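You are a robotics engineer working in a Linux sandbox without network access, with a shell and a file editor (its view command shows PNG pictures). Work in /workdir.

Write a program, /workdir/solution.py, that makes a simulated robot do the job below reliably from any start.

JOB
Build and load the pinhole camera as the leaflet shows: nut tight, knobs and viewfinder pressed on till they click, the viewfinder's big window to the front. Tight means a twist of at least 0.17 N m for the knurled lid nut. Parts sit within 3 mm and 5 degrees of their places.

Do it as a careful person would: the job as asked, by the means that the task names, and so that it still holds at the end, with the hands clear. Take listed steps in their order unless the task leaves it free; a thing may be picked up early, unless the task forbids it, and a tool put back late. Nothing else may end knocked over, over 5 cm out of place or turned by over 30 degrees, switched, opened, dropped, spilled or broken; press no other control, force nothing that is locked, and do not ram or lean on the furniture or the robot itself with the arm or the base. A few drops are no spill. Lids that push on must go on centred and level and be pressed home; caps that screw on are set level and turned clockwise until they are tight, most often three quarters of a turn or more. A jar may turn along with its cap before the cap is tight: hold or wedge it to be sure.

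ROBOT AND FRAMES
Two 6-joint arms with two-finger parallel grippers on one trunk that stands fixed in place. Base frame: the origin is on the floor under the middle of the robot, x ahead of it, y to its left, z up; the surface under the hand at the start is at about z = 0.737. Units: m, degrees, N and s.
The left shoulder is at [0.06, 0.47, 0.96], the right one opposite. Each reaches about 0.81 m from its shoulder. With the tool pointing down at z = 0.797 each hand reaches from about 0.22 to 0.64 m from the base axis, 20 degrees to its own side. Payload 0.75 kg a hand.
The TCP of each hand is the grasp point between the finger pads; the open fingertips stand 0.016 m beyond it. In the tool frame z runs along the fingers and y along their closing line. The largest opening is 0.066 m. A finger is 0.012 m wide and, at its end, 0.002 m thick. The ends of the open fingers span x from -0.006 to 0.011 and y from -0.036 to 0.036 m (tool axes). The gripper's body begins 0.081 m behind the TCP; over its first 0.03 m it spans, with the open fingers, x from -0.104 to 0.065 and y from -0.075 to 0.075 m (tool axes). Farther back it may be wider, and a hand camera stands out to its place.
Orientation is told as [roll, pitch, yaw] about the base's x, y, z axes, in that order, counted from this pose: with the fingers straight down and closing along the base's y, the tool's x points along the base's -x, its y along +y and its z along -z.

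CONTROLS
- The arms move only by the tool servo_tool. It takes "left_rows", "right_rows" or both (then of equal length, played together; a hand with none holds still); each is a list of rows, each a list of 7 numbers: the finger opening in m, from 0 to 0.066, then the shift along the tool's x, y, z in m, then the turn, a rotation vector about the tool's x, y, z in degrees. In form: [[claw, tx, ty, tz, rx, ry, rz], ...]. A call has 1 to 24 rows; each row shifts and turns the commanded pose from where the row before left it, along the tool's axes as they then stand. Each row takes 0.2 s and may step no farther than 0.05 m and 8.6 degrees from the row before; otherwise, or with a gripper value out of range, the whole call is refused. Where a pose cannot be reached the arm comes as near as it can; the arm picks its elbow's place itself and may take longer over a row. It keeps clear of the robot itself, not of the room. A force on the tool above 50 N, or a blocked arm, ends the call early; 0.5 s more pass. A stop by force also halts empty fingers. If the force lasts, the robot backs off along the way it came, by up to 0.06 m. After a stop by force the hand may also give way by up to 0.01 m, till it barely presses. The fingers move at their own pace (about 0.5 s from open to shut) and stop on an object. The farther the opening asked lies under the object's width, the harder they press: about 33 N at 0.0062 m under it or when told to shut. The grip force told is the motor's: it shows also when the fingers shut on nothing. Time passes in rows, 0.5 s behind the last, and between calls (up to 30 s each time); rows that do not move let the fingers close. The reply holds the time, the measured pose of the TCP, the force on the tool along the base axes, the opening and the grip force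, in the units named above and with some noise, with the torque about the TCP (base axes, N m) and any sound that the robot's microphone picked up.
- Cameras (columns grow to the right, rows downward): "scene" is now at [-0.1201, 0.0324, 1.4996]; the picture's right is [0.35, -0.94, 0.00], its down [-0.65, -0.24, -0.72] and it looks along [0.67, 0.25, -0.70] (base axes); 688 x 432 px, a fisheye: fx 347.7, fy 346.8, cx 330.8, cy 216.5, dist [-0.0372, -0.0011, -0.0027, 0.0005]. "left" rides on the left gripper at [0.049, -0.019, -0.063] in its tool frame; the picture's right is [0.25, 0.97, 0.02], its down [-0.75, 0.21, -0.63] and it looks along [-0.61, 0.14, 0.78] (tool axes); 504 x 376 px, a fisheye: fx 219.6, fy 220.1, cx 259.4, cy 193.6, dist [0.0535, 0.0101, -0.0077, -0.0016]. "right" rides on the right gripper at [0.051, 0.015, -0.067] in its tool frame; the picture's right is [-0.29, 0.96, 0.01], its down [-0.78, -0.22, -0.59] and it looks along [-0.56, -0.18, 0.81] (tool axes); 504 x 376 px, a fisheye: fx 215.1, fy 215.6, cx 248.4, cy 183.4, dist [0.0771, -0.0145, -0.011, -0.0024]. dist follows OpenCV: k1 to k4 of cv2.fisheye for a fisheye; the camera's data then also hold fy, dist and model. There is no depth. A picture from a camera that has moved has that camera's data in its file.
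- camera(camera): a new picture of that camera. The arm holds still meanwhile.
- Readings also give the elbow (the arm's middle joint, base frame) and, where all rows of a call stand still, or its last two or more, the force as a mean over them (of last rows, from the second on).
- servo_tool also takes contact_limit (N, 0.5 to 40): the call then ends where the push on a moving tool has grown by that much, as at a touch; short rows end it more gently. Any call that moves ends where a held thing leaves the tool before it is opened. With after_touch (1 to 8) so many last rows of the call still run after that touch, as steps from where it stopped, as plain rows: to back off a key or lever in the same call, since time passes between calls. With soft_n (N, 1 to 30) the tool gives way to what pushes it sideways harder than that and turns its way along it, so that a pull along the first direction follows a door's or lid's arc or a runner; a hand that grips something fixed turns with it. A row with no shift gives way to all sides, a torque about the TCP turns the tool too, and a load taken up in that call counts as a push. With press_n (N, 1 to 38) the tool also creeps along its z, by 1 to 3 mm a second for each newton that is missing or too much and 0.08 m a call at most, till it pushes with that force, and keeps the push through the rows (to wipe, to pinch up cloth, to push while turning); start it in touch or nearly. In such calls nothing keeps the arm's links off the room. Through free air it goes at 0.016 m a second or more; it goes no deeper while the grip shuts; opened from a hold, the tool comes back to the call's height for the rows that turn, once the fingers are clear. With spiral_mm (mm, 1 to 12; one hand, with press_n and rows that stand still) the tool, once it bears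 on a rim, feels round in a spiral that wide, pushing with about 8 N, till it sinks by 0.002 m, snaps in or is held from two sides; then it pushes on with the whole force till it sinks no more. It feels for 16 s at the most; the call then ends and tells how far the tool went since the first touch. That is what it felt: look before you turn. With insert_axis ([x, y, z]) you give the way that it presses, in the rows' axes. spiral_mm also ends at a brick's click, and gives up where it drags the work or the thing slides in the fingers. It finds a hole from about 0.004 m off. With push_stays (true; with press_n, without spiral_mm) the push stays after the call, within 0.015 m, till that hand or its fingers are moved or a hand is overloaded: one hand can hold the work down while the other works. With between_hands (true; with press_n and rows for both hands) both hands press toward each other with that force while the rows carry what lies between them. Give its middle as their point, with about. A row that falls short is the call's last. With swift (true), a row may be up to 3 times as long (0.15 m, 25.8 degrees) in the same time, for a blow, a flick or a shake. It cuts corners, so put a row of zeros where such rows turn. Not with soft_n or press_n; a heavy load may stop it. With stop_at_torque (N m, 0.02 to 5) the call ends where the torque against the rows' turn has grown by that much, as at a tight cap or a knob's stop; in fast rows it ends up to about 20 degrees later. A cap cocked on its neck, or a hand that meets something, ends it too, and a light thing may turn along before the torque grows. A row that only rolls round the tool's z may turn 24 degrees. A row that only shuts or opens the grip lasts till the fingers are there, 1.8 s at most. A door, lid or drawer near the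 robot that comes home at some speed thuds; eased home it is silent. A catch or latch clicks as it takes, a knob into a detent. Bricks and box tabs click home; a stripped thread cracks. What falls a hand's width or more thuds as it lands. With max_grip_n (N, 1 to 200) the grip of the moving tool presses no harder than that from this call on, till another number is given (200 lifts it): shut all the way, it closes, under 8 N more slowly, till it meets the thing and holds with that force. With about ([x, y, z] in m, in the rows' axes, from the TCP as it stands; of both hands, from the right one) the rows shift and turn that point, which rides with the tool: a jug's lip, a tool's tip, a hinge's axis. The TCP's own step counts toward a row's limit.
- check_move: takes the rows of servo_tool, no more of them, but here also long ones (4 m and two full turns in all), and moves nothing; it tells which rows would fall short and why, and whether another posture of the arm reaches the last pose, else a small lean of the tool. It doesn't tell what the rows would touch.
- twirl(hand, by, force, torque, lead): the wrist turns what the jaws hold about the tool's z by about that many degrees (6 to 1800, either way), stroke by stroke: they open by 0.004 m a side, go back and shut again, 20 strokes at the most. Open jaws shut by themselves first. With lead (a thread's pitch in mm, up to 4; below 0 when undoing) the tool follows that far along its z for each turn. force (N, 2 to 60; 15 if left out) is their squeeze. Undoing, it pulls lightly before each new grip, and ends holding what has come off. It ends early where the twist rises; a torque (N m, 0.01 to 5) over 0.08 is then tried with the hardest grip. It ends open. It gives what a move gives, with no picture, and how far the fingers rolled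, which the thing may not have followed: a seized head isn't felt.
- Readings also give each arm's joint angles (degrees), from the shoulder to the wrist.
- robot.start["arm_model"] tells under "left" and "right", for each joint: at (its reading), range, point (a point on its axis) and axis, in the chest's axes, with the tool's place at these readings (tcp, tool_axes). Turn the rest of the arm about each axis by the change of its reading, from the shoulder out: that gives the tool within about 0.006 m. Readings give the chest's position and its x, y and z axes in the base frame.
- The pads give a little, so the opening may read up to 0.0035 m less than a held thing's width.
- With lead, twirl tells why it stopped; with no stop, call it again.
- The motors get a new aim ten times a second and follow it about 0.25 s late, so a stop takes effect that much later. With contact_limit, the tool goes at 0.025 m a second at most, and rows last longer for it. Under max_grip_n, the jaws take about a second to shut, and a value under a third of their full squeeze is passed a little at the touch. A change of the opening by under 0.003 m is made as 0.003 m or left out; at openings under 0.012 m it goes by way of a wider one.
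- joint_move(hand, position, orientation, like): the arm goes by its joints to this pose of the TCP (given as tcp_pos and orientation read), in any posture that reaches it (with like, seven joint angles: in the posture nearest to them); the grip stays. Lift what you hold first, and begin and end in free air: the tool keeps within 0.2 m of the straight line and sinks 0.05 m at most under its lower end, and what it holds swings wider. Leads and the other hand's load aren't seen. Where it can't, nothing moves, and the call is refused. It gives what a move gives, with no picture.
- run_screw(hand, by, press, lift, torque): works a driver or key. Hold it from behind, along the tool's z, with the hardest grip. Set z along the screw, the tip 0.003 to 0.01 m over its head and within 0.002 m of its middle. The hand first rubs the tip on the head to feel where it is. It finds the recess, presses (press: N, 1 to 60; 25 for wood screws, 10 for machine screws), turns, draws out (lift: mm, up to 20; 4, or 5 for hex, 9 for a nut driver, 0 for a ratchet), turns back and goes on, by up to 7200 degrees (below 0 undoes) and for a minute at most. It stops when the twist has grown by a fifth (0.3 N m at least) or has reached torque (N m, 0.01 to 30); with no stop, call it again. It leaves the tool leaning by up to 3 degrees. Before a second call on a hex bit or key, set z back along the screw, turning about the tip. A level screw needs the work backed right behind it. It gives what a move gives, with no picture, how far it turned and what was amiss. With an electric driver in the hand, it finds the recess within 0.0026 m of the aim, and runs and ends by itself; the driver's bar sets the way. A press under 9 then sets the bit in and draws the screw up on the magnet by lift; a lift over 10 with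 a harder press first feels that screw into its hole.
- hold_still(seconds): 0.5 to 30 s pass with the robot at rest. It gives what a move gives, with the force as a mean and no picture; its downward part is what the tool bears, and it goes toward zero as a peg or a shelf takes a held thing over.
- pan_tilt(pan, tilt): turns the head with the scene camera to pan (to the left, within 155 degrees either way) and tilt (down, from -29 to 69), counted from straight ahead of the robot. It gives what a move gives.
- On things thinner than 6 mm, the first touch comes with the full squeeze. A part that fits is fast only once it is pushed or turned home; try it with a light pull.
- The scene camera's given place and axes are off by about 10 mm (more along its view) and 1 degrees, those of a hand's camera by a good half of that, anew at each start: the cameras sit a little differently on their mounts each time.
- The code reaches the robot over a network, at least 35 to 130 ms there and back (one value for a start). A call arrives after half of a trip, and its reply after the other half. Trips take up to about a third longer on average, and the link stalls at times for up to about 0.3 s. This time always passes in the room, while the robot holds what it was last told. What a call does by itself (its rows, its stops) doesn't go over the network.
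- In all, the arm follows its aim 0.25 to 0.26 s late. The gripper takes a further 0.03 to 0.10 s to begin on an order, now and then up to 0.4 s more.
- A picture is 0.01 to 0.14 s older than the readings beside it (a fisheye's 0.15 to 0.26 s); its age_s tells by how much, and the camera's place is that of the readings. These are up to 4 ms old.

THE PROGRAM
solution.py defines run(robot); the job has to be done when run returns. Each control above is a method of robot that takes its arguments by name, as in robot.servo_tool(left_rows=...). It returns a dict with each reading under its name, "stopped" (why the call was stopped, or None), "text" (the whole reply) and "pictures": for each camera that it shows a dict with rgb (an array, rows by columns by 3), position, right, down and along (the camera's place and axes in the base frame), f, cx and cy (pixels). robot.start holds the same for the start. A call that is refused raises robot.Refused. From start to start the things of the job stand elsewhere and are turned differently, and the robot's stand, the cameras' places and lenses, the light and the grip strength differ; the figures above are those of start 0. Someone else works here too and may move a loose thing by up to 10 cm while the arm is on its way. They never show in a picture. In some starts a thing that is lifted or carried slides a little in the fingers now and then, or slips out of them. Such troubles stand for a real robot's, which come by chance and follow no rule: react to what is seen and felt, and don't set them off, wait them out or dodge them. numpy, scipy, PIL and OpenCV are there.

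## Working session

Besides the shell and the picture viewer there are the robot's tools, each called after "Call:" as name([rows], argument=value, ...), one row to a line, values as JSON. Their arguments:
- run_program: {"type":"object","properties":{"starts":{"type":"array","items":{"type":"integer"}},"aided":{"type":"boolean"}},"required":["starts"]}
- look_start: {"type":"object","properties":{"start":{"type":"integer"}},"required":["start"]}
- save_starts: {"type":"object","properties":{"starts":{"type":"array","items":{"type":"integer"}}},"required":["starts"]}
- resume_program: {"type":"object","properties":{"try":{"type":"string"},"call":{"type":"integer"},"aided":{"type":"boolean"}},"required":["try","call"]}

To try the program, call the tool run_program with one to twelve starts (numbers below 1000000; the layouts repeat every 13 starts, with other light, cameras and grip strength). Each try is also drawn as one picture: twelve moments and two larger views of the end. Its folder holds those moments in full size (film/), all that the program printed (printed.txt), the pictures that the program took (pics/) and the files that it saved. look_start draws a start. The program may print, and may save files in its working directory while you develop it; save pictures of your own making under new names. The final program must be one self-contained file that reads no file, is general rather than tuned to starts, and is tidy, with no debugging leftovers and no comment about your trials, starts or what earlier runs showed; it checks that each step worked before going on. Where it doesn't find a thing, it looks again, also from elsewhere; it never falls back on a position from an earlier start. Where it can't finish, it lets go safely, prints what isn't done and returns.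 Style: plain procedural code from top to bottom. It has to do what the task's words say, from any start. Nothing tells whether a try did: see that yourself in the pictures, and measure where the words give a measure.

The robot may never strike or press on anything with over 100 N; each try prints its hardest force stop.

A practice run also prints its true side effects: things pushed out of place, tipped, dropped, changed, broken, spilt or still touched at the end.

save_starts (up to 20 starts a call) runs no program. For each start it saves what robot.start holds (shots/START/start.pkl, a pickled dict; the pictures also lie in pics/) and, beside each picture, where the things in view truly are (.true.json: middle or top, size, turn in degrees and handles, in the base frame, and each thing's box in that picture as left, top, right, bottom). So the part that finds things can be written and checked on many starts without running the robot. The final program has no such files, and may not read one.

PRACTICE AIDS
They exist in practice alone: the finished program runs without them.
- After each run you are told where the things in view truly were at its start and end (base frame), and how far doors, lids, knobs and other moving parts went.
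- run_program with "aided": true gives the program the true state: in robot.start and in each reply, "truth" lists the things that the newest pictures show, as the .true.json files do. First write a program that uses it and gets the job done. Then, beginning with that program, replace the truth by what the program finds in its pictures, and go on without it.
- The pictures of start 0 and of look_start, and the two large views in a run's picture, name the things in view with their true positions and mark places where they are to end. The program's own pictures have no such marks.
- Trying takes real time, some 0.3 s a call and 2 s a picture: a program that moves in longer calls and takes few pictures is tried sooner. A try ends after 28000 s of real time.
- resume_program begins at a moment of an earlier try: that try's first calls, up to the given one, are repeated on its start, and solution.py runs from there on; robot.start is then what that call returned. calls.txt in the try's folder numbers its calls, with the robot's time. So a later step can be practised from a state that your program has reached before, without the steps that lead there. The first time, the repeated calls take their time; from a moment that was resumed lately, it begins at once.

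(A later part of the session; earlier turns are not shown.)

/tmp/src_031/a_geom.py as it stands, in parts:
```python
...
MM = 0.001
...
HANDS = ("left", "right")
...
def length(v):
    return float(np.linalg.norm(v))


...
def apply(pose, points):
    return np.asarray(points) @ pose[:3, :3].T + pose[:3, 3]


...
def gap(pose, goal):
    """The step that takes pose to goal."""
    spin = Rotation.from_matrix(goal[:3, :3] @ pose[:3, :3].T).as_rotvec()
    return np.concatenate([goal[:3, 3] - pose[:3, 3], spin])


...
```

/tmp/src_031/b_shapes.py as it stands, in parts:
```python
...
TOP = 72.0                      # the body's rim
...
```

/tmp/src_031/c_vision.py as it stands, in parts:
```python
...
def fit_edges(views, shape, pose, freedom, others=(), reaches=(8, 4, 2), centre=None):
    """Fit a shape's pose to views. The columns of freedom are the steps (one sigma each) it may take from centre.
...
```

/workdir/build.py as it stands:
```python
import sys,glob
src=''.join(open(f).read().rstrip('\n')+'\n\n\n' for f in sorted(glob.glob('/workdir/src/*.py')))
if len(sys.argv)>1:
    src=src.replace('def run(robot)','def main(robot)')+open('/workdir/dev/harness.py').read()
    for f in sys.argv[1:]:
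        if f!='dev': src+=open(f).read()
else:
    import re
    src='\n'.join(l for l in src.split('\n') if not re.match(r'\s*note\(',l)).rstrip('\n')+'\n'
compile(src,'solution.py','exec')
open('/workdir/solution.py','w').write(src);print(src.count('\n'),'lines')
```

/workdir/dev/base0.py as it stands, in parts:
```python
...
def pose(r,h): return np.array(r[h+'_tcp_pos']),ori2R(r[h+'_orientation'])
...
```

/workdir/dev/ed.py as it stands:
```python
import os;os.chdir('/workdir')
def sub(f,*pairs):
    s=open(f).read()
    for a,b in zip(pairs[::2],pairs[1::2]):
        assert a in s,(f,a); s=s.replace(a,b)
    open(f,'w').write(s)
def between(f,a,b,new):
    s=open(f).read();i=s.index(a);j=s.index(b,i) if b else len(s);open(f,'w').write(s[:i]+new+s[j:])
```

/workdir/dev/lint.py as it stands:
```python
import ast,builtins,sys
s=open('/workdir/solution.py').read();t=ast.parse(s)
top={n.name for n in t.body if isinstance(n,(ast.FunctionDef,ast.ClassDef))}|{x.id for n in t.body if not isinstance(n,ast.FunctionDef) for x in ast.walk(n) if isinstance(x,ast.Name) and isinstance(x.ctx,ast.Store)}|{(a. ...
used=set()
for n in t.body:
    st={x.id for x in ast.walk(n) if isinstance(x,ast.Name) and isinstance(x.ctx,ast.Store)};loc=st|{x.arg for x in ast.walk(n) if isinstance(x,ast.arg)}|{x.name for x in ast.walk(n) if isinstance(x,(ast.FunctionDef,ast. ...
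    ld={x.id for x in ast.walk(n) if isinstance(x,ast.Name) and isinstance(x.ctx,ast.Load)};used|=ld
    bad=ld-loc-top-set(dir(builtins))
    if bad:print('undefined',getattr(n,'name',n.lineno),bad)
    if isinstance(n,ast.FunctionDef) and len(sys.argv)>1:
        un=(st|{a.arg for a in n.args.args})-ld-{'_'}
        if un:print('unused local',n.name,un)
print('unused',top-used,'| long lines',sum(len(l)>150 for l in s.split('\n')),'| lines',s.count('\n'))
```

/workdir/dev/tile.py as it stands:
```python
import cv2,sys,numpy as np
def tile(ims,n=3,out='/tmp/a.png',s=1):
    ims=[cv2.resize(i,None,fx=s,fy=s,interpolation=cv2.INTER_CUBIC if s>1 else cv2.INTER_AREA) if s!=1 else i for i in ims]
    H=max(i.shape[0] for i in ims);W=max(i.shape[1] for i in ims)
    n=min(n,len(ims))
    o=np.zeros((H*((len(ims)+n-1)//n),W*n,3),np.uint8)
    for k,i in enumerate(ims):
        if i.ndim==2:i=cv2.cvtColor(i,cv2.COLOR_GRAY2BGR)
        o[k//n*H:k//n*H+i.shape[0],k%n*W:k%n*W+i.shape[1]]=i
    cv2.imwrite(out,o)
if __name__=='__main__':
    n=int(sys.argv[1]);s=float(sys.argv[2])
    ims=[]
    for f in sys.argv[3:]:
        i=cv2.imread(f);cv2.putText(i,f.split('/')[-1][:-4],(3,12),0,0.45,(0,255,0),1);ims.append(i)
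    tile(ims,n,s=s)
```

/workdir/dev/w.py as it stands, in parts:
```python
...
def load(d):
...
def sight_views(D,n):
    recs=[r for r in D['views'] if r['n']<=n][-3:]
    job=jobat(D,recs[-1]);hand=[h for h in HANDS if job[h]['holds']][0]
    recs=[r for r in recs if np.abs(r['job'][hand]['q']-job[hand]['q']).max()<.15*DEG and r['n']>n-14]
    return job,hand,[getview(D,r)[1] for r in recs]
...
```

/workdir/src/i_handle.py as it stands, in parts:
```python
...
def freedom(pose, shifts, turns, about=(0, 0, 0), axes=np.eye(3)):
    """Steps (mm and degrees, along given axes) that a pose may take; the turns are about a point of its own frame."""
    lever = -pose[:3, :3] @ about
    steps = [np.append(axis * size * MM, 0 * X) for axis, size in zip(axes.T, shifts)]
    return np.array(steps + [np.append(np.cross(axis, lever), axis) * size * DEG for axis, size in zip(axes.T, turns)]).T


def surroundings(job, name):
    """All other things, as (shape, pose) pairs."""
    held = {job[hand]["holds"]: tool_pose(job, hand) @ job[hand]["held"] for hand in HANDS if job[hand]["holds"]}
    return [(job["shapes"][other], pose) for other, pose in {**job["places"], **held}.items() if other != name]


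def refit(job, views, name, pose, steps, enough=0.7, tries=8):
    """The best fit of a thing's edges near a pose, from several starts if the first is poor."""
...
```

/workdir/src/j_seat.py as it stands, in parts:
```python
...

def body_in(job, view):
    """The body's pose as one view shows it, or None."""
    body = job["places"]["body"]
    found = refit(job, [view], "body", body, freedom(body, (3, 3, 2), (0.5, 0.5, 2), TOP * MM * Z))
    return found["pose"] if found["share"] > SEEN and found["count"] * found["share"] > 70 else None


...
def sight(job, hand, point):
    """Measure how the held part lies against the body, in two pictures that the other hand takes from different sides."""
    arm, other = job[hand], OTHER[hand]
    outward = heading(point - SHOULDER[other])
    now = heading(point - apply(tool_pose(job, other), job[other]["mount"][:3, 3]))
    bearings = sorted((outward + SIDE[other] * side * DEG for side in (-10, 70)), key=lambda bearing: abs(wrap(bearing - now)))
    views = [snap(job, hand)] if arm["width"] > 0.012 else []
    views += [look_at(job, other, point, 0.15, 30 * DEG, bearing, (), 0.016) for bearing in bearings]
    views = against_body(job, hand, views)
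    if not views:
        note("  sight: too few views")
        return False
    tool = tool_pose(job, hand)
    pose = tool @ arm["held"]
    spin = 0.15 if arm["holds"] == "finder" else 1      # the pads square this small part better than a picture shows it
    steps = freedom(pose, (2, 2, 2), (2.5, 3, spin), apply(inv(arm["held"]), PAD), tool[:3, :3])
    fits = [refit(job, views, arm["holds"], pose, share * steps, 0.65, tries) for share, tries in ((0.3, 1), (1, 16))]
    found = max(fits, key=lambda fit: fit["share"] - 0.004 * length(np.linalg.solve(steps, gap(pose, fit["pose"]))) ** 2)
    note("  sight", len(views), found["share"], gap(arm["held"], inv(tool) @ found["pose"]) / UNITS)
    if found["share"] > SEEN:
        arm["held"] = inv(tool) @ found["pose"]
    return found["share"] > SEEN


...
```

View /tmp/a.png

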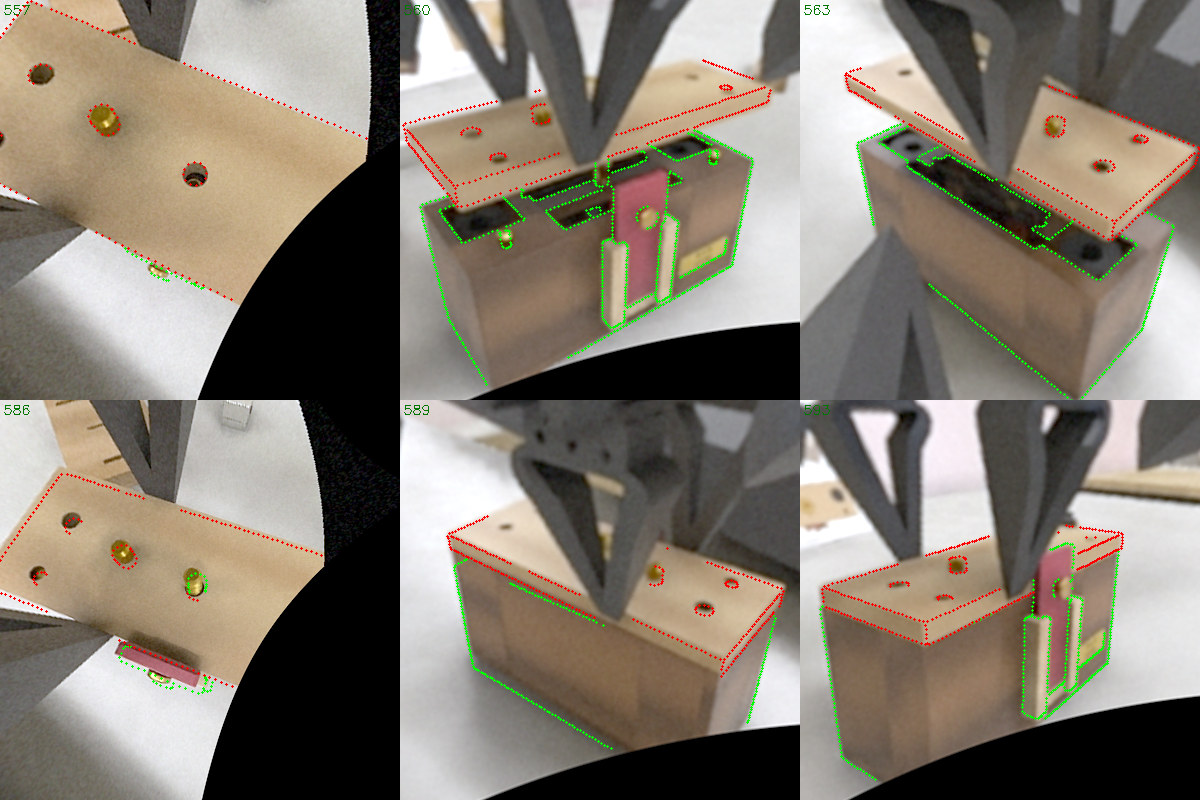

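```bash
cd /workdir && sed -n '/^def fit_edges/,$p' src/c_vision.py; cat > dev/t_bodyin.py <<'E'
exec(open('/workdir/dev/w.py').read())
note=lambda *a:None
R=[]
for run in sys.argv[1:]:
    D=load(run)
    for l in D['notes']:
        w=l.split()
        if w[1]=='sight' and any(x in ('lid','nut') for x in [[v for v in D['views'] if v['n']<=int(w[0])][-1]['job'][h]['holds'] for h in HANDS]):
            job,hand,views=sight_views(D,int(w[0]));b=job['places']['body']
            for v in views:
                if v['camera']==hand: continue
                steps=freedom(b,(3,3,2),(.5,.5,2),TOP*MM*Z);out=[]
                for f in (refit(job,[v],'body',b,steps),refit(job,[v],'body',b,.3*steps,.7,1),fit_edges([v],job['shapes']['body'],b,steps,surroundings(job,'body'),(4,3,2),b)):
                    out.append((f['share'],length(np.linalg.solve(steps,gap(b,f['pose']))),(apply(f['pose'],TOP*MM*Z)-apply(b,TOP*MM*Z))/MM))
                if max(length(o[2]-out[0][2]) for o in out)>1 or abs(out[0][2][2])>3.5: print(run,v['n'],job[hand]['holds'],' | '.join('%.2f %.1f %s'%(o[0],o[1],o[2].round(1)) for o in out))
                R.append(out[0][2])
print(len(R),np.percentile(np.abs(R),(50,90,99),axis=0))
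E
(python3 dev/t_bodyin.py 031_64 031_55 031_48 031_44 031_54 > /tmp/o1 &  python3 dev/t_bodyin.py 031_57 031_58 031_61 031_62 031_63 > /tmp/o2; wait); cat /tmp/o1 /tmp/o2
```

```text
def fit_edges(views, shape, pose, freedom, others=(), reaches=(8, 4, 2), centre=None):
    """Fit a shape's pose to views. The columns of freedom are the steps (one sigma each) it may take from centre.

    Gives the pose, the share of the outline that was found, and the information matrix of the fit."""
    centre = pose if centre is None else centre
    amount = np.linalg.lstsq(freedom, gap(centre, pose), rcond=None)[0]
    found = {"pose": pose, "share": 0.0, "count": 0, "information": np.zeros((6, 6))}
    for reach in reaches:
        place, strength, full = (np.vstack(a) for a in zip(*(measure_edges(v, shape, pose, others, reach) for v in views)))
        if len(place) < 12:
            return {**found, "share": 0.0}
        slopes = full @ freedom
        worth = min(1.0, 150 / len(place)) / EDGE_NOISE ** 2
        change = np.zeros(len(amount))
        for width in reach * np.array([0.8, 0.6, 0.45, 0.35, 0.3, 0.3]):
            miss = place - (slopes @ change)[:, None]
            vote = strength * np.exp(-0.5 * (miss / width) ** 2)
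            total = vote.sum(1)
            target = (vote * place).sum(1) / (total + 1e-9)
            weight = total / (total + 0.3) * worth / max(1.0, width) ** 2
            normal_matrix = slopes.T @ (slopes * weight[:, None]) + np.eye(len(amount))
            change = np.linalg.solve(normal_matrix, slopes.T @ (weight * target) - amount)
        amount = amount + change
        pose = moved(centre, freedom @ amount)
        miss = place - (slopes @ change)[:, None]
        hit = (np.minimum(2.5 * strength, 1) * np.exp(-0.5 * (miss / (0.8 if len(views) == 1 else 1.2)) ** 2)).max(1)
        found = {"pose": pose, "share": float(hit.mean()), "count": len(place), "information": full.T @ (full * weight[:, None])}
    return found
031_64 589 lid 0.53 5.2 [-2.7 -1.3 -9.8] | 0.59 1.1 [ 1.4  0.2 -0.9] | 0.60 1.8 [ 2.2  0.7 -1.3]
031_64 602 lid 0.71 3.1 [0.8 1.  5.3] | 0.70 2.7 [0.9 0.9 5. ] | 0.71 3.0 [0.8 1.  5.3]
031_64 605 lid 0.70 2.8 [ 2.  -0.3  4.8] | 0.69 2.4 [ 1.7 -0.5  4.3] | 0.70 2.8 [ 2.  -0.3  4.8]
031_64 626 lid 0.61 3.1 [ 1.1 -0.1 -5.8] | 0.62 1.9 [ 2.9  0.6 -1.2] | 0.62 2.4 [ 3.2  1.  -1.4]
031_64 662 lid 0.65 4.4 [-0.6 -2.  -5.2] | 0.59 1.3 [ 1.4 -0.9  0. ] | 0.60 2.6 [ 3.3  0.1 -0.1]
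031_64 702 lid 0.57 2.3 [ 3.1 -2.8 -2.3] | 0.58 1.8 [ 2.9 -3.  -0.6] | 0.57 2.3 [ 3.2 -2.7 -1.9]
031_44 537 lid 0.74 1.2 [-0.5 -0.1 -0.7] | 0.74 0.6 [-0.2  0.3 -0.2] | 0.75 1.1 [0.2 0.8 0.4]
031_44 555 lid 0.69 1.8 [-0.7 -0.2 -2.1] | 0.69 0.6 [-0.3 -0.   0.8] | 0.71 1.8 [-0.8 -0.2 -2.1]
58 [[0.63 0.62 0.76]
 [1.51 1.85 2.91]
 [2.91 2.44 7.52]]
031_57 486 lid 0.64 2.8 [ 0.7 -1.5 -2.1] | 0.63 0.7 [ 0.1 -0.5 -1.2] | 0.64 2.8 [ 0.7 -1.5 -2.1]
031_58 621 lid 0.57 2.1 [ 1.5  0.7 -1.2] | 0.57 1.1 [ 0.8  1.3 -1.8] | 0.58 1.5 [ 0.   1.6 -2.7]
37 [[0.59 0.4  0.76]
 [1.56 1.21 1.73]
 [2.34 1.64 2.22]]
```

```bash
cd /workdir && python3 - <<'E'
exec(open('dev/ed.py').read())
sub('src/j_seat.py','''def body_in(job, view):''','''def likeliest(fits, pose, steps, weight):
    """The best of some fits, counting against each how many steps it lies from the expected pose."""
    return max(fits, key=lambda fit: fit["share"] - weight * length(np.linalg.solve(steps, gap(pose, fit["pose"]))) ** 2)


def body_in(job, view):''','''    found = refit(job, [view], "body", body, freedom(body, (3, 3, 2), (0.5, 0.5, 2), TOP * MM * Z))
''','''    steps = freedom(body, (3, 3, 2), (0.5, 0.5, 2), TOP * MM * Z)
    close_by = fit_edges([view], job["shapes"]["body"], body, steps, surroundings(job, "body"), (4, 3, 2))
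    found = likeliest([refit(job, [view], "body", body, steps), close_by], body, steps, 0.006)
''','''    found = max(fits, key=lambda fit: fit["share"] - 0.004 * length(np.linalg.solve(steps, gap(pose, fit["pose"]))) ** 2)
''','''    found = likeliest(fits, pose, steps, 0.004)
''')
E
python3 build.py dev; python3 dev/lint.py
```

```text
2763 lines
unused {'true_pose', 'run'} | long lines 8 | lines 2763
```

Call:
run_program(starts=[59,60,54,65,66,68,69,70,71,74,75,76], aided=true)

```text
start 59: the simulator could not run this start; take another

start 60: the program ran to its end; ended at 2059 s after 1020 calls; force stops 0; side effects: none; picture: runs/032_start60/film.png
truly, at the start (base frame, m): pinhole camera body middle [0.595, 0.1, 0.776], turned -89.0 degrees; film roll middle [0.563, 0.273, 0.762], turned 139.0 degrees; empty spool middle [0.529, 0.353, 0.762], turned -170.0 degrees; frame mask middle [0.474, 0.384, 0.767], turned 82.0 degrees; pinhole plate middle [0.429, 0.39, 0.767], turned -98.0 degrees; shutter slide middle [0.385, 0.396, 0.769], turned -98.0 degrees; camera lid middle [0.556, -0.261, 0.738], turned -21.0 degrees; knurled lid nut middle [0.455, 0.027, 0.737], turned -101.0 degrees; winding knob middle [0.596, -0.116, 0.745], turned 1.0 degrees; winding knob middle [0.401, -0.204, 0.749], turned -11.0 degrees; viewfinder middle [0.657, 0.236, 0.741], turned 150.0 degrees; slide holder middle [0.431, 0.39, 0.739], turned -98.0 degrees; knob holder middle [0.41, -0.184, 0.74], turned -114.0 degrees
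truly, at the end (base frame, m): pinhole camera body middle [0.329, 0.008, 0.776], turned -74.0 degrees; shutter slide middle [0.302, 0.0, 0.785], turned -75.0 degrees; camera lid middle [0.333, 0.008, 0.81], turned -75.0 degrees; knurled lid nut middle [0.331, 0.008, 0.816], turned 23.0 degrees; winding knob middle [0.324, 0.064, 0.811], turned 56.0 degrees; winding knob middle [0.354, -0.044, 0.811], turned 14.0 degrees; viewfinder middle [0.326, 0.036, 0.821], turned -76.0 degrees; slide holder middle [0.432, 0.39, 0.739], turned -98.0 degrees
The camera is built and loaded.

start 54: the simulator could not run this start; take another

start 65: the simulator could not run this start; take another

start 66: the program ran to its end; ended at 1939 s after 979 calls; force stops 0; side effects: none; picture: runs/032_start66/film.png
truly, at the start (base frame, m): pinhole camera body middle [0.374, 0.069, 0.785], turned -111.0 degrees; film roll middle [0.61, 0.034, 0.771], turned -104.0 degrees; empty spool middle [0.424, -0.004, 0.771], turned 93.0 degrees; frame mask middle [0.632, 0.28, 0.776], turned 83.0 degrees; pinhole plate middle [0.586, 0.286, 0.776], turned -97.0 degrees; shutter slide middle [0.541, 0.292, 0.778], turned -99.0 degrees; camera lid middle [0.652, -0.403, 0.747], turned -11.0 degrees; knurled lid nut middle [0.498, -0.026, 0.746], turned 40.0 degrees; winding knob middle [0.577, -0.236, 0.758], turned 46.0 degrees; winding knob middle [0.569, -0.28, 0.758], turned 76.0 degrees; viewfinder middle [0.578, 0.203, 0.75], turned -105.0 degrees; slide holder middle [0.588, 0.286, 0.748], turned -97.0 degrees
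truly, at the end (base frame, m): pinhole camera body middle [0.322, 0.01, 0.785], turned -75.0 degrees; shutter slide middle [0.294, 0.003, 0.794], turned -75.0 degrees; camera lid middle [0.327, 0.011, 0.819], turned -75.0 degrees; knurled lid nut middle [0.324, 0.011, 0.826], turned -106.0 degrees; winding knob middle [0.318, 0.067, 0.82], turned 28.0 degrees; winding knob middle [0.347, -0.042, 0.82], turned 116.0 degrees; viewfinder middle [0.319, 0.039, 0.83], turned -75.0 degrees
The camera is built and loaded.

start 68: the program ran to its end; ended at 2146 s after 1037 calls; force stops 0; side effects: none; picture: runs/032_start68/film.png
truly, at the start (base frame, m): pinhole camera body middle [0.583, 0.104, 0.795], turned 177.0 degrees; film roll middle [0.395, -0.006, 0.78], turned 176.0 degrees; empty spool middle [0.568, -0.056, 0.78], turned 156.0 degrees; frame mask middle [0.445, 0.289, 0.785], turned 93.0 degrees; pinhole plate middle [0.4, 0.286, 0.785], turned -87.0 degrees; shutter slide middle [0.354, 0.283, 0.787], turned -87.0 degrees; camera lid middle [0.381, -0.195, 0.756], turned -69.0 degrees; knurled lid nut middle [0.544, -0.017, 0.755], turned 89.0 degrees; winding knob middle [0.546, -0.224, 0.763], turned -131.0 degrees; winding knob middle [0.642, -0.202, 0.767], turned 179.0 degrees; viewfinder middle [0.523, 0.192, 0.76], turned -165.0 degrees; slide holder middle [0.401, 0.286, 0.757], turned -87.0 degrees; knob holder middle [0.627, -0.185, 0.758], turned -48.0 degrees
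truly, at the end (base frame, m): pinhole camera body middle [0.317, 0.003, 0.795], turned -79.0 degrees; shutter slide middle [0.288, -0.002, 0.804], turned -78.0 degrees; camera lid middle [0.321, 0.004, 0.829], turned -79.0 degrees; knurled lid nut middle [0.319, 0.003, 0.836], turned 129.0 degrees; winding knob middle [0.316, 0.06, 0.83], turned 102.0 degrees; winding knob middle [0.338, -0.051, 0.83], turned -148.0 degrees; viewfinder middle [0.315, 0.032, 0.84], turned -79.0 degrees; slide holder middle [0.4, 0.287, 0.757], turned -87.0 degrees
The camera is built and loaded.

start 69: the program ran to its end; ended at 2119 s after 1043 calls; force stops 0; side effects: none; picture: runs/032_start69/film.png
truly, at the start (base frame, m): pinhole camera body middle [0.552, 0.106, 0.792], turned -47.0 degrees; film roll middle [0.471, -0.213, 0.776], turned -53.0 degrees; empty spool middle [0.405, -0.029, 0.776], turned -118.0 degrees; frame mask middle [0.605, 0.432, 0.782], turned 113.0 degrees; pinhole plate middle [0.563, 0.415, 0.782], turned -67.0 degrees; shutter slide middle [0.521, 0.397, 0.784], turned 113.0 degrees; camera lid middle [0.329, 0.08, 0.751], turned -117.0 degrees; knurled lid nut middle [0.579, -0.029, 0.75], turned -20.0 degrees; winding knob middle [0.497, -0.147, 0.758], turned -141.0 degrees; winding knob middle [0.444, -0.16, 0.763], turned -132.0 degrees; viewfinder middle [0.459, 0.237, 0.755], turned 22.0 degrees; knob holder middle [0.442, -0.137, 0.753], turned -85.0 degrees
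truly, at the end (base frame, m): pinhole camera body middle [0.313, 0.007, 0.792], turned -72.0 degrees; shutter slide middle [0.284, -0.002, 0.801], turned -72.0 degrees; camera lid middle [0.317, 0.008, 0.828], turned -72.0 degrees; knurled lid nut middle [0.315, 0.007, 0.835], turned 108.0 degrees; winding knob middle [0.305, 0.066, 0.829], turned -159.0 degrees; winding knob middle [0.342, -0.047, 0.829], turned -103.0 degrees; viewfinder middle [0.308, 0.037, 0.84], turned -72.0 degrees
The camera is built and loaded.

start 70: the program ran to its end; ended at 1825 s after 899 calls; force stops 0; side effects: none; picture: runs/032_start70/film.png
truly, at the start (base frame, m): pinhole camera body middle [0.56, 0.027, 0.785], turned -1.0 degrees; film roll middle [0.657, 0.125, 0.771], turned 71.0 degrees; empty spool middle [0.416, 0.112, 0.771], turned -15.0 degrees; frame mask middle [0.572, 0.314, 0.776], turned -120.0 degrees; pinhole plate middle [0.536, 0.335, 0.776], turned -120.0 degrees; shutter slide middle [0.5, 0.356, 0.778], turned 60.0 degrees; camera lid middle [0.6, -0.241, 0.748], turned -105.0 degrees; knurled lid nut middle [0.548, -0.058, 0.747], turned 126.0 degrees; winding knob middle [0.468, -0.189, 0.758], turned 21.0 degrees; winding knob middle [0.485, -0.228, 0.758], turned -78.0 degrees; viewfinder middle [0.542, 0.122, 0.751], turned 15.0 degrees; slide holder middle [0.535, 0.336, 0.749], turned -120.0 degrees; knob holder middle [0.476, -0.209, 0.75], turned -67.0 degrees
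truly, at the end (base frame, m): pinhole camera body middle [0.322, -0.003, 0.785], turned -76.0 degrees; shutter slide middle [0.296, -0.01, 0.793], turned -76.0 degrees; camera lid middle [0.326, -0.003, 0.817], turned -76.0 degrees; knurled lid nut middle [0.324, -0.003, 0.824], turned -173.0 degrees; winding knob middle [0.318, 0.051, 0.818], turned -20.0 degrees; winding knob middle [0.345, -0.054, 0.818], turned -56.0 degrees; viewfinder middle [0.319, 0.025, 0.828], turned -75.0 degrees
The camera is built and loaded.

start 71: the program ran to its end; ended at 2173 s after 1085 calls; force stops 0; side effects: none; picture: runs/032_start71/film.png
truly, at the start (base frame, m): pinhole camera body middle [0.499, 0.166, 0.788], turned 109.0 degrees; film roll middle [0.732, 0.355, 0.773], turned -72.0 degrees; empty spool middle [0.722, -0.263, 0.773], turned -102.0 degrees; frame mask middle [0.5, 0.384, 0.778], turned 120.0 degrees; pinhole plate middle [0.461, 0.361, 0.778], turned -60.0 degrees; shutter slide middle [0.417, 0.336, 0.78], turned -60.0 degrees; camera lid middle [0.632, 0.118, 0.748], turned 114.0 degrees; knurled lid nut middle [0.463, -0.053, 0.747], turned 46.0 degrees; winding knob middle [0.538, -0.191, 0.759], turned 62.0 degrees; winding knob middle [0.561, -0.232, 0.759], turned 1.0 degrees; viewfinder middle [0.624, 0.285, 0.752], turned 36.0 degrees; slide holder middle [0.46, 0.361, 0.749], turned -60.0 degrees; knob holder middle [0.549, -0.212, 0.75], turned -61.0 degrees
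truly, at the end (base frame, m): pinhole camera body middle [0.322, 0.003, 0.788], turned -79.0 degrees; shutter slide middle [0.292, -0.003, 0.797], turned -79.0 degrees; camera lid middle [0.325, 0.004, 0.823], turned -79.0 degrees; knurled lid nut middle [0.323, 0.003, 0.831], turned -95.0 degrees; winding knob middle [0.342, -0.053, 0.825], turned 89.0 degrees; winding knob middle [0.32, 0.063, 0.825], turned 133.0 degrees; viewfinder middle [0.319, 0.034, 0.836], turned -79.0 degrees; slide holder middle [0.458, 0.359, 0.749], turned -60.0 degrees
The camera is built and loaded.

start 74: the program ran to its end; ended at 1840 s after 927 calls; force stops 0; side effects: none; picture: runs/032_start74/film.png
truly, at the start (base frame, m): pinhole camera body middle [0.577, 0.067, 0.792], turned -20.0 degrees; film roll middle [0.645, 0.188, 0.777], turned -105.0 degrees; empty spool middle [0.568, -0.254, 0.777], turned -175.0 degrees; frame mask middle [0.614, 0.342, 0.782], turned 91.0 degrees; pinhole plate middle [0.572, 0.341, 0.782], turned -89.0 degrees; shutter slide middle [0.526, 0.341, 0.784], turned -89.0 degrees; camera lid middle [0.679, -0.237, 0.754], turned 113.0 degrees; knurled lid nut middle [0.528, -0.158, 0.753], turned -16.0 degrees; winding knob middle [0.448, -0.196, 0.765], turned 169.0 degrees; winding knob middle [0.436, -0.237, 0.765], turned 30.0 degrees; viewfinder middle [0.454, 0.042, 0.758], turned 73.0 degrees; knob holder middle [0.442, -0.217, 0.756], turned -107.0 degrees; slide holder middle [0.571, 0.341, 0.755], turned -89.0 degrees
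truly, at the end (base frame, m): pinhole camera body middle [0.317, 0.0, 0.792], turned -78.0 degrees; shutter slide middle [0.29, -0.006, 0.8], turned -78.0 degrees; camera lid middle [0.321, 0.0, 0.824], turned -78.0 degrees; knurled lid nut middle [0.318, 0.0, 0.831], turned -43.0 degrees; winding knob middle [0.338, -0.051, 0.825], turned -175.0 degrees; winding knob middle [0.315, 0.055, 0.825], turned 29.0 degrees; viewfinder middle [0.315, 0.028, 0.835], turned -78.0 degrees
The camera is built and loaded.

start 75: the program ran to its end; ended at 2098 s after 1025 calls; force stops 0; side effects: none; picture: runs/032_start75/film.png
truly, at the start (base frame, m): pinhole camera body middle [0.541, 0.093, 0.796], turned 27.0 degrees; film roll middle [0.434, -0.296, 0.781], turned -48.0 degrees; empty spool middle [0.408, 0.137, 0.781], turned 92.0 degrees; frame mask middle [0.514, 0.291, 0.786], turned 64.0 degrees; pinhole plate middle [0.473, 0.312, 0.786], turned -116.0 degrees; shutter slide middle [0.432, 0.332, 0.788], turned -116.0 degrees; camera lid middle [0.656, -0.265, 0.757], turned 52.0 degrees; knurled lid nut middle [0.461, -0.06, 0.756], turned 67.0 degrees; winding knob middle [0.474, -0.158, 0.768], turned 180.0 degrees; winding knob middle [0.454, -0.198, 0.768], turned -121.0 degrees; viewfinder middle [0.644, 0.144, 0.76], turned 119.0 degrees; slide holder middle [0.474, 0.311, 0.758], turned -116.0 degrees; knob holder middle [0.464, -0.178, 0.759], turned -117.0 degrees
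truly, at the end (base frame, m): pinhole camera body middle [0.32, -0.001, 0.796], turned -74.0 degrees; shutter slide middle [0.292, -0.009, 0.804], turned -75.0 degrees; camera lid middle [0.324, 0.001, 0.83], turned -75.0 degrees; knurled lid nut middle [0.322, 0.0, 0.837], turned -81.0 degrees; winding knob middle [0.314, 0.057, 0.831], turned 176.0 degrees; winding knob middle [0.345, -0.052, 0.831], turned -92.0 degrees; viewfinder middle [0.316, 0.029, 0.841], turned -74.0 degrees; slide holder middle [0.474, 0.311, 0.758], turned -116.0 degrees
The camera is built and loaded.

start 76: the program ran to its end; ended at 2277 s after 1120 calls; force stops 0; side effects: none; picture: runs/032_start76/film.png
truly, at the start (base frame, m): pinhole camera body middle [0.435, -0.299, 0.786], turned 92.0 degrees; film roll middle [0.381, 0.046, 0.771], turned -98.0 degrees; empty spool middle [0.517, -0.105, 0.771], turned -12.0 degrees; frame mask middle [0.559, 0.207, 0.776], turned 90.0 degrees; pinhole plate middle [0.513, 0.207, 0.776], turned -90.0 degrees; shutter slide middle [0.468, 0.207, 0.778], turned -92.0 degrees; camera lid middle [0.755, -0.321, 0.747], turned 21.0 degrees; winding knob middle [0.528, -0.286, 0.754], turned -49.0 degrees; winding knob middle [0.509, -0.385, 0.758], turned 170.0 degrees; viewfinder middle [0.614, 0.104, 0.751], turned -10.0 degrees; knob holder middle [0.514, -0.364, 0.749], turned -102.0 degrees; slide holder middle [0.515, 0.207, 0.748], turned -90.0 degrees
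truly, at the end (base frame, m): pinhole camera body middle [0.328, 0.0, 0.786], turned -70.0 degrees; shutter slide middle [0.3, -0.009, 0.795], turned -70.0 degrees; camera lid middle [0.331, 0.002, 0.82], turned -70.0 degrees; knurled lid nut middle [0.329, 0.001, 0.827], turned -81.0 degrees; winding knob middle [0.318, 0.057, 0.821], turned 127.0 degrees; winding knob middle [0.356, -0.049, 0.821], turned -137.0 degrees; viewfinder middle [0.321, 0.029, 0.831], turned -70.0 degrees
The camera is built and loaded.
```

```bash
cd /workdir; ls runs | grep 032; df -h . | tail -1; du -sh runs; ./s 032 2>&1 | sed 's/\[ *WRONG \(shutter\|finder\)[^]]*\]//g'
```

```text
032_start54
032_start59
032_start60
032_start65
032_start66
032_start68
032_start69
032_start70
032_start71
032_start74
032_start75
032_start76
/dev/vda        252G  6.4G   75G   8% /
4.9G	runs
54: survey@88 move:second@88 move:to@110 fse MASK@213 fse PLATE@266 ffse SHUTTER@336 fse FILM@406 fse SPOOL@466 f move:lid@466 fse LID@546 f move:nut@546 fse NUT@618 //// TIGHT:T,z fs meeting:0.887@838 se KNOB@884 fse KNOB@937 ffff rake:finder@986 STRAINED:left@992 STRAINED:left@993 forget:finder@995 survey@1017 forget:finder@1019 survey@1041 fs e | 
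59: survey@79 move:lid@79 forget:lid@84 survey@143 move:lid@143 STRAINED:right@151 move:to@160 177{'stopped in row 10 (right hand)': 'the arm was blocked; the commanded pose is n STRAINED:right@178 179{'stopped in row 14 (right hand)': 'the arm was blocked; the commanded pose is n STRAINED:right@180 181{'stopped in row 15 (right hand)': 'the arm was blocked; the commanded pose is n STRAINED:right@182 183FORCE STRAINED:right@184 185FORCE STRAINED:right@186 187FORCE STRAINED:right@188 189{'stopped in row 13 (right hand)': 'the arm was blocked; the commanded pose is n STRAINED:right@190 191{'stopped in row 13 (right hand)': 'the arm was blocked; the commanded pose is n STRAINED:right@192 move:to@225 forget:body@230 survey@253 move:to@253 fse MASK@366 fsee PLATE@454 fse SHUTTER@515 fse FILM@591 fse SPOOL@665 fs forget:body@777 survey@801 s forget:body@844 survey@867 s STRAINED:right@930 STRAINED:right@943 STRAINED:right@960 forget:body@980 survey@1006 ssfs STRAINED:right@1108 | 
60: survey@85 move:to@85 fse MASK@202 fse PLATE@252 fse SHUTTER@345 fse FILM@397 fse SPOOL@460 fse LID@505 fse NUT@544 /////// TIGHT:T,z0.4 fs meeting:0.74@844 se KNOB@881 fse KNOB@926 forget:finder@931 survey@957 fse FINDER@1019 END@1020 | The camera is built and loaded
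65: survey@80 move:to@80 fse MASK@183 fse PLATE@236 fs STRAINED:left@267 STRAINED:left@278 STRAINED:left@289 e SHUTTER@356 fse FILM@403 fse SPOOL@465 f move:lid@465 fse LID@545 f move:nut@545 fse NUT@614 ///// TIGHT:T,z0.68 fs meeting:0.693@891 fs meeting:0.616@933 se KNOB@983 fs meeting:0.706@1005 se KNOB@1070 fse FINDER@1148 END@1149 | The camera is built and loaded
66: survey@78 move:to@78 fse MASK@197 fse PLATE@255 fse SHUTTER@311 fse FILM@371 fse SPOOL@428 fse LID@488 fse NUT@525 ///// TIGHT:T,z1.2 fse KNOB@831 fse KNOB@908 fse FINDER@978 END@979 | The camera is built and loaded
68: survey@77 move:film@77 move:to@104 fse MASK@215 fse PLATE@263 fse SHUTTER@347 fse FILM@412 fse SPOOL@477 f forget:lid@481 survey@503 fse LID@567 f move:nut@567 STRAINED:right@577 fse NUT@626 ///// TIGHT:T,z0.97 fs meeting:0.474@899 se KNOB@941 fse KNOB@987 fse FINDER@1036 END@1037 | The camera is built and loaded
69: survey@75 move:lid@75 move:spool@93 move:to@113 fse MASK@223 fse PLATE@279 fse SHUTTER@345 fse FILM@401 fse SPOOL@477 fse LID@519 f move:nut@519 fse NUT@579 ///// TIGHT:T,z0.64 fs meeting:0.704@876 se KNOB@922 fse KNOB@965 forget:finder@968 survey@987 fse FINDER@1042 END@1043 | The camera is built and loaded
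70: survey@74 move:to@74 fse MASK@198 fse PLATE@248 fse SHUTTER@304 fse FILM@362 fse SPOOL@424 fse LID@476 fse NUT@522 //// TIGHT:T,z0.62 fse KNOB@786 fse KNOB@829 fse FINDER@898 END@899 | The camera is built and loaded
71: survey@74 move:to@74 fse MASK@180 fse PLATE@230 fs STRAINED:left@280 STRAINED:left@292 STRAINED:left@307 e SHUTTER@378 fse FILM@433 fse SPOOL@509 f move:lid@509 fse LID@579 fse NUT@629 ///// TIGHT:T,z1.31 fse KNOB@950 fse KNOB@999 ffse FINDER@1084 END@1085 | The camera is built and loaded
74: survey@75 move:to@75 fse MASK@185 fse PLATE@235 fse SHUTTER@298 fse FILM@349 fse SPOOL@412 f move:lid@412 fse LID@479 fse NUT@524 //////// TIGHT:T,z0.43 fse KNOB@823 fse KNOB@872 fse FINDER@926 END@927 | The camera is built and loaded
75: survey@113 move:to@113 fse MASK@222 fse PLATE@278 fse SHUTTER@356 fse FILM@459!![-1, 2, 0] y66 t0 fse SPOOL@518 fse LID@576 fse NUT@616 ///// TIGHT:T,z0.71 fse KNOB@905 fse KNOB@949 f move:finder@954 fse FINDER@1024 END@1025 | The camera is built and loaded
76: survey@84 move:film@84 move:film@107 move:to@129 fsee MASK@296 fse PLATE@376 fse SHUTTER@435 fse FILM@485 fse SPOOL@540 f move:lid@540 fse LID@607 f move:nut@607 fse NUT@678 ///// TIGHT:T,z0.86 fs meeting:0.715@916 se KNOB@980 fse KNOB@1049 forget:finder@1053 survey@1074 fse FINDER@1119 END@1120 | The camera is built and loaded
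```

```bash
cd /workdir && free -m; dmesg 2>/dev/null | tail -5; for s in 54 59 65 66 76; do ls -la --time-style=full-iso runs/032_start$s | awk '{print $5,$7,$9}' | tr '\n' ';'; echo; done; ps aux | grep -c python; ./n 032_59 640 1200 'hover|press' | head -120
```

```text
               total        used        free      shared  buff/cache   available
Mem:            3984         379        3531          13         339        3605
Swap:              0           0           0
  ;4096 22:17:36.046273808 .;4096 22:17:23.770862259 ..;69632 23:04:15.290407629 .link;16213 23:04:15.266407628 notes.txt;20480 23:03:40.194426947 pics;0 22:17:15.326272817 printed.txt;146391 22:17:15.018704178 solution.py;
  ;4096 22:17:34.454273732 .;4096 22:17:23.770862259 ..;69632 23:04:14.502281319 .link;18708 23:04:14.486407591 notes.txt;20480 23:02:26.475245677 pics;0 22:17:10.842272603 printed.txt;146391 22:17:10.464381221 solution.py;
  ;4096 23:04:07.398407252 .;4096 22:17:23.770862259 ..;69632 23:04:07.802407271 .link;5490967 23:04:07.490407256 dev.pkl;16960 23:04:07.398407252 notes.txt;12288 23:04:04.864771388 pics;32 23:04:07.398407252 printed.txt;146391 22:16:11.053665212 solution.py;
  ;4096 22:56:29.226385349 .;4096 22:17:23.770862259 ..;22303 00:00:00.000000000 calls.txt;4645818 22:55:44.950383232 dev.pkl;4096 22:56:28.486385313 film;1217858 00:00:00.000000000 film.png;14763 22:55:44.794383224 notes.txt;12288 22:55:42.008248245 pics;32 22:55:44.794383224 printed.txt;146391 22:15:09.318152489 solution.py;
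  ;4096 23:00:55.122398060 .;4096 22:17:23.770862259 ..;25685 00:00:00.000000000 calls.txt;5345369 23:00:05.026395665 dev.pkl;4096 23:00:53.886398001 film;1204927 00:00:00.000000000 film.png;18456 23:00:04.870395658 notes.txt;16384 23:00:02.196782375 pics;32 23:00:04.870395658 printed.txt;146391 22:15:09.341182854 solution.py;
2
640 sight 3 0.817 [-1.8 0 0.5 0.1 -1.5 0]
640 entered [-1.5 0.2 58.6 -0.9 -0.2 -0.1] 70.3
643 lower 49 [-1.5 0 45.8 0.1 0.3 -0.2] -2.7
644 lower 39.3 [-0.1 -0.1 36.9 -0.1 0.2 -0.1] -2.91
645 lower 29.7 [-0.1 -0.1 29.2 -0.1 0.2 0] -2.78
646 lower 20 [-0.4 0.3 19.8 0.1 0.1 0] -2.67
658 place body 0.733 394 [-0.1 0.3 -0.1] [0.2 0 0]
662 tamp -1.68
665 place body 0.748 384 [0.3 -0.3 -0.1] [-0.1 0 0]
665 FITTED spool TRUE off [-1.1 1.5 0.1] yaw -79 tilt 0
665 fetch lid ('right', 0.41, 2)
670 place lid 0.573 547 [2 1.9 -2.6] [-1.1 -1.1 0.3]
675 down 0.0672 [0.2 0.7]
677 closed lid 59.1 59.7 [-0.6 0.2 0.1]
678 seat lid right True 0
686 sight 2 0.514 [-1.4 0.3 2 -0.5 -0.1 0.2]
696 rub -0.689 [0.8 1.2 0] -4.75
697 rub -1.59 [0 -0.1 0.1] -4.82
698 rub -1.8 [0.3 -1.3 0.8] -4.31
699 rub -1.98 [0.9 1.9 -0.4] -3.07
700 rub -4.47 [-0.6 -0.5 0.8] -3.47
704 rub 7.53 [0.1 -0.5 -0.3] -8.01
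705 rub 7.51 [0.3 -0.4 0] -6.76
706 rub 7.72 [0.9 0 0.8] -6.29
707 rub 7.73 [0.5 0 0.1] -7.02
708 rub 7.72 [0.4 -0.1 -0.3] -7.13
709 rub 7.72 [0.4 -0.1 -0.2] -6.67
710 rub 7.8 [0.2 -0.2 -0.4] -6.73
711 rub 7.87 [0.5 0.1 0.3] -6.84
712 rub 7.7 [0.4 0.1 -0.3] -6.92
725 rub 7.39 [-0.1 -0.6 0] -6.57
726 rub 7.41 [0 -0.5 0.1] -5.95
727 rub 7.43 [0 -0.4 0.2] -6.03
728 rub 7.51 [-0.1 -0.6 -0.5] -6.2
729 rub 7.58 [0.2 -0.3 0] -6.67
730 rub 7.65 [0.2 -0.4 0.8] -7.83
731 rub 7.52 [-0.2 -0.9 0.3] -8
732 rub 7.62 [0.8 0.1 -0.5] -4.96
733 rub 7.45 [0.3 -0.4 0.5] -8.72
737 rub 7.32 [-0.2 -0.3 -0.1] -6.6
738 rub 7.25 [-0.6 -0.5 -0.3] -6.34
739 rub 7.12 [-0.4 -0.4 0.1] -4.91
740 rub 7.1 [-0.4 -0.4 0.3] -4.1
741 rub 7.08 [-0.5 -0.5 -0.2] -4.72
742 rub 7.03 [0 -0.2 0.1] -5.86
743 rub 7.01 [0 -0.1 -0.3] -5.79
744 rub 6.91 [0.1 -0.2 0.6] -7.51
745 rub 6.93 [-0.4 -0.5 -0.2] -6.81
757 sight 2 0.388 [1.2 -1.6 0.4 1.3 6.7 -1.2]
767 sight: too few views
777 sight 2 0.406 [-3.2 -2.3 0.2 0.5 3.1 2.1]
777 forget body None
801 spot [327 29 750.7] 113 1 ('body', 0.83, 8355, 1.0)
801 survey [] ['WRONG finder 6 mm -179 deg']
801 bring body [] [0 -1.6 0.1 -0.1 0 0.6]
801 seat lid right True 0
812 sight 2 0.411 [0.6 -0.7 -2.2 0.3 8.6 -0.6]
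822 sight: too few views
833 sight: too few views
844 sight 2 0.393 [1.2 -0.7 -1.9 0.5 8.6 -0.2]
844 forget body None
867 spot [327 26 750.7] 111 1 ('body', 0.82, 8428, 1.0)
867 survey [] ['WRONG finder 6 mm -179 deg']
867 bring body [] [0 -2 0.1 -0.1 0 0.8]
867 seat lid right True 0
878 sight: too few views
891 sight: too few views
901 sight 2 0.454 [-1.6 -0.3 -4.6 -6.4 6.7 2.9]
921 rub -2.11 [-0.1 -1.3 0] -3.41
922 rub -1.97 [0 -1.1 -1.4] -3.04
923 rub -1.95 [0 -1.1 -1.1] -3.25
924 rub -1.99 [0.3 -0.9 -0.3] -3.76
925 rub -2.13 [-0.1 -0.1 -1] -2.91
926 rub -2.23 [0.1 -0.1 -0.6] -4.1
930 STRAINED right [0.7 -5.5 -0.7]
931 rub 10.6 [-0.1 -0.9 0] -9.95
932 rub 10.2 [0.8 -0.7 0.9] -8.39
933 rub 10.2 [0.8 -0.7 1.1] -8.97
934 rub 10.2 [1.3 -0.3 0] -6.86
935 rub 10.3 [1.2 -0.7 -0.1] -8.23
936 rub 9.99 [0.7 -2 1.4] -7.47
937 rub 9.72 [1.4 -1.9 -1.5] -6.27
938 rub 9.56 [2.6 -1.1 0.2] -6.47
939 rub 9.84 [2.3 -1.1 -0.1] -6.35
943 STRAINED right [0.2 -5.4 -2]
944 rub 9.76 [1.3 -1.4 -0.1] -9.27
945 rub 9.66 [0.3 -3.5 1.1] -9.12
946 rub 9.75 [0.9 -2.5 1.9] -5.61
947 rub 9.89 [1.1 -1.8 0.1] -6.13
948 rub 9.92 [1 -1.8 -0.2] -6.56
949 rub 9.99 [1 -1.4 0.9] -6.68
950 rub 9.73 [1.3 -1.4 0] -6.66
951 rub 9.81 [1.9 -0.9 0.7] -6.43
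952 rub 9.44 [1.5 -1.7 1.7] -9.03
960 STRAINED right [1.6 -6.1 -2.3]
961 rub 9.54 [0.3 0.2 -0.2] -9.81
962 rub 9.42 [0.3 0.1 -0.5] -9.71
963 rub 9.44 [0.3 0 -0.4] -8.68
964 rub 9.54 [0.2 -0.1 0] -7.65
965 rub 9.56 [0.2 0.1 0.7] -7.23
966 rub 9.69 [0.3 0.5 -0.2] -5.32
967 rub 9.61 [0.9 0.7 -1.4] -5.47
968 rub 9.45 [0.1 -0.5 -1.4] -9.22
969 rub 9.94 [0.1 0.4 -2.4] -5.43
980 sight 2 0.38 [-0.1 0.9 -0.8 3.7 5.3 -1.9]
980 forget body None
1006 spot [321 35 750.7] 110 1 ('body', 0.84, 8443, 1.0)
1006 survey [] ['WRONG finder 6 mm -179 deg']
1006 bring body [] [-0.6 -1.1 -0.1 -0.1 0 0.7]
1006 seat lid right True 0
1016 sight: too few views
1029 sight: too few views
1042 sight: too few views
1054 sight 2 0.488 [1.5 0.2 -6 5.5 10.3 -3.5]
1054 seat lid right False 0
1063 fetch lid ('right', 0.43, 0)
1069 place lid 0.546 548 [-0.8 2.3 -1.2] [0.2 -0.5 0.1]
1075 down -0.267 [0.1 1.1]
1077 closed lid 59.1 59.7 [-0.5 0.4 -0.3]
1078 seat lid right True 0
```

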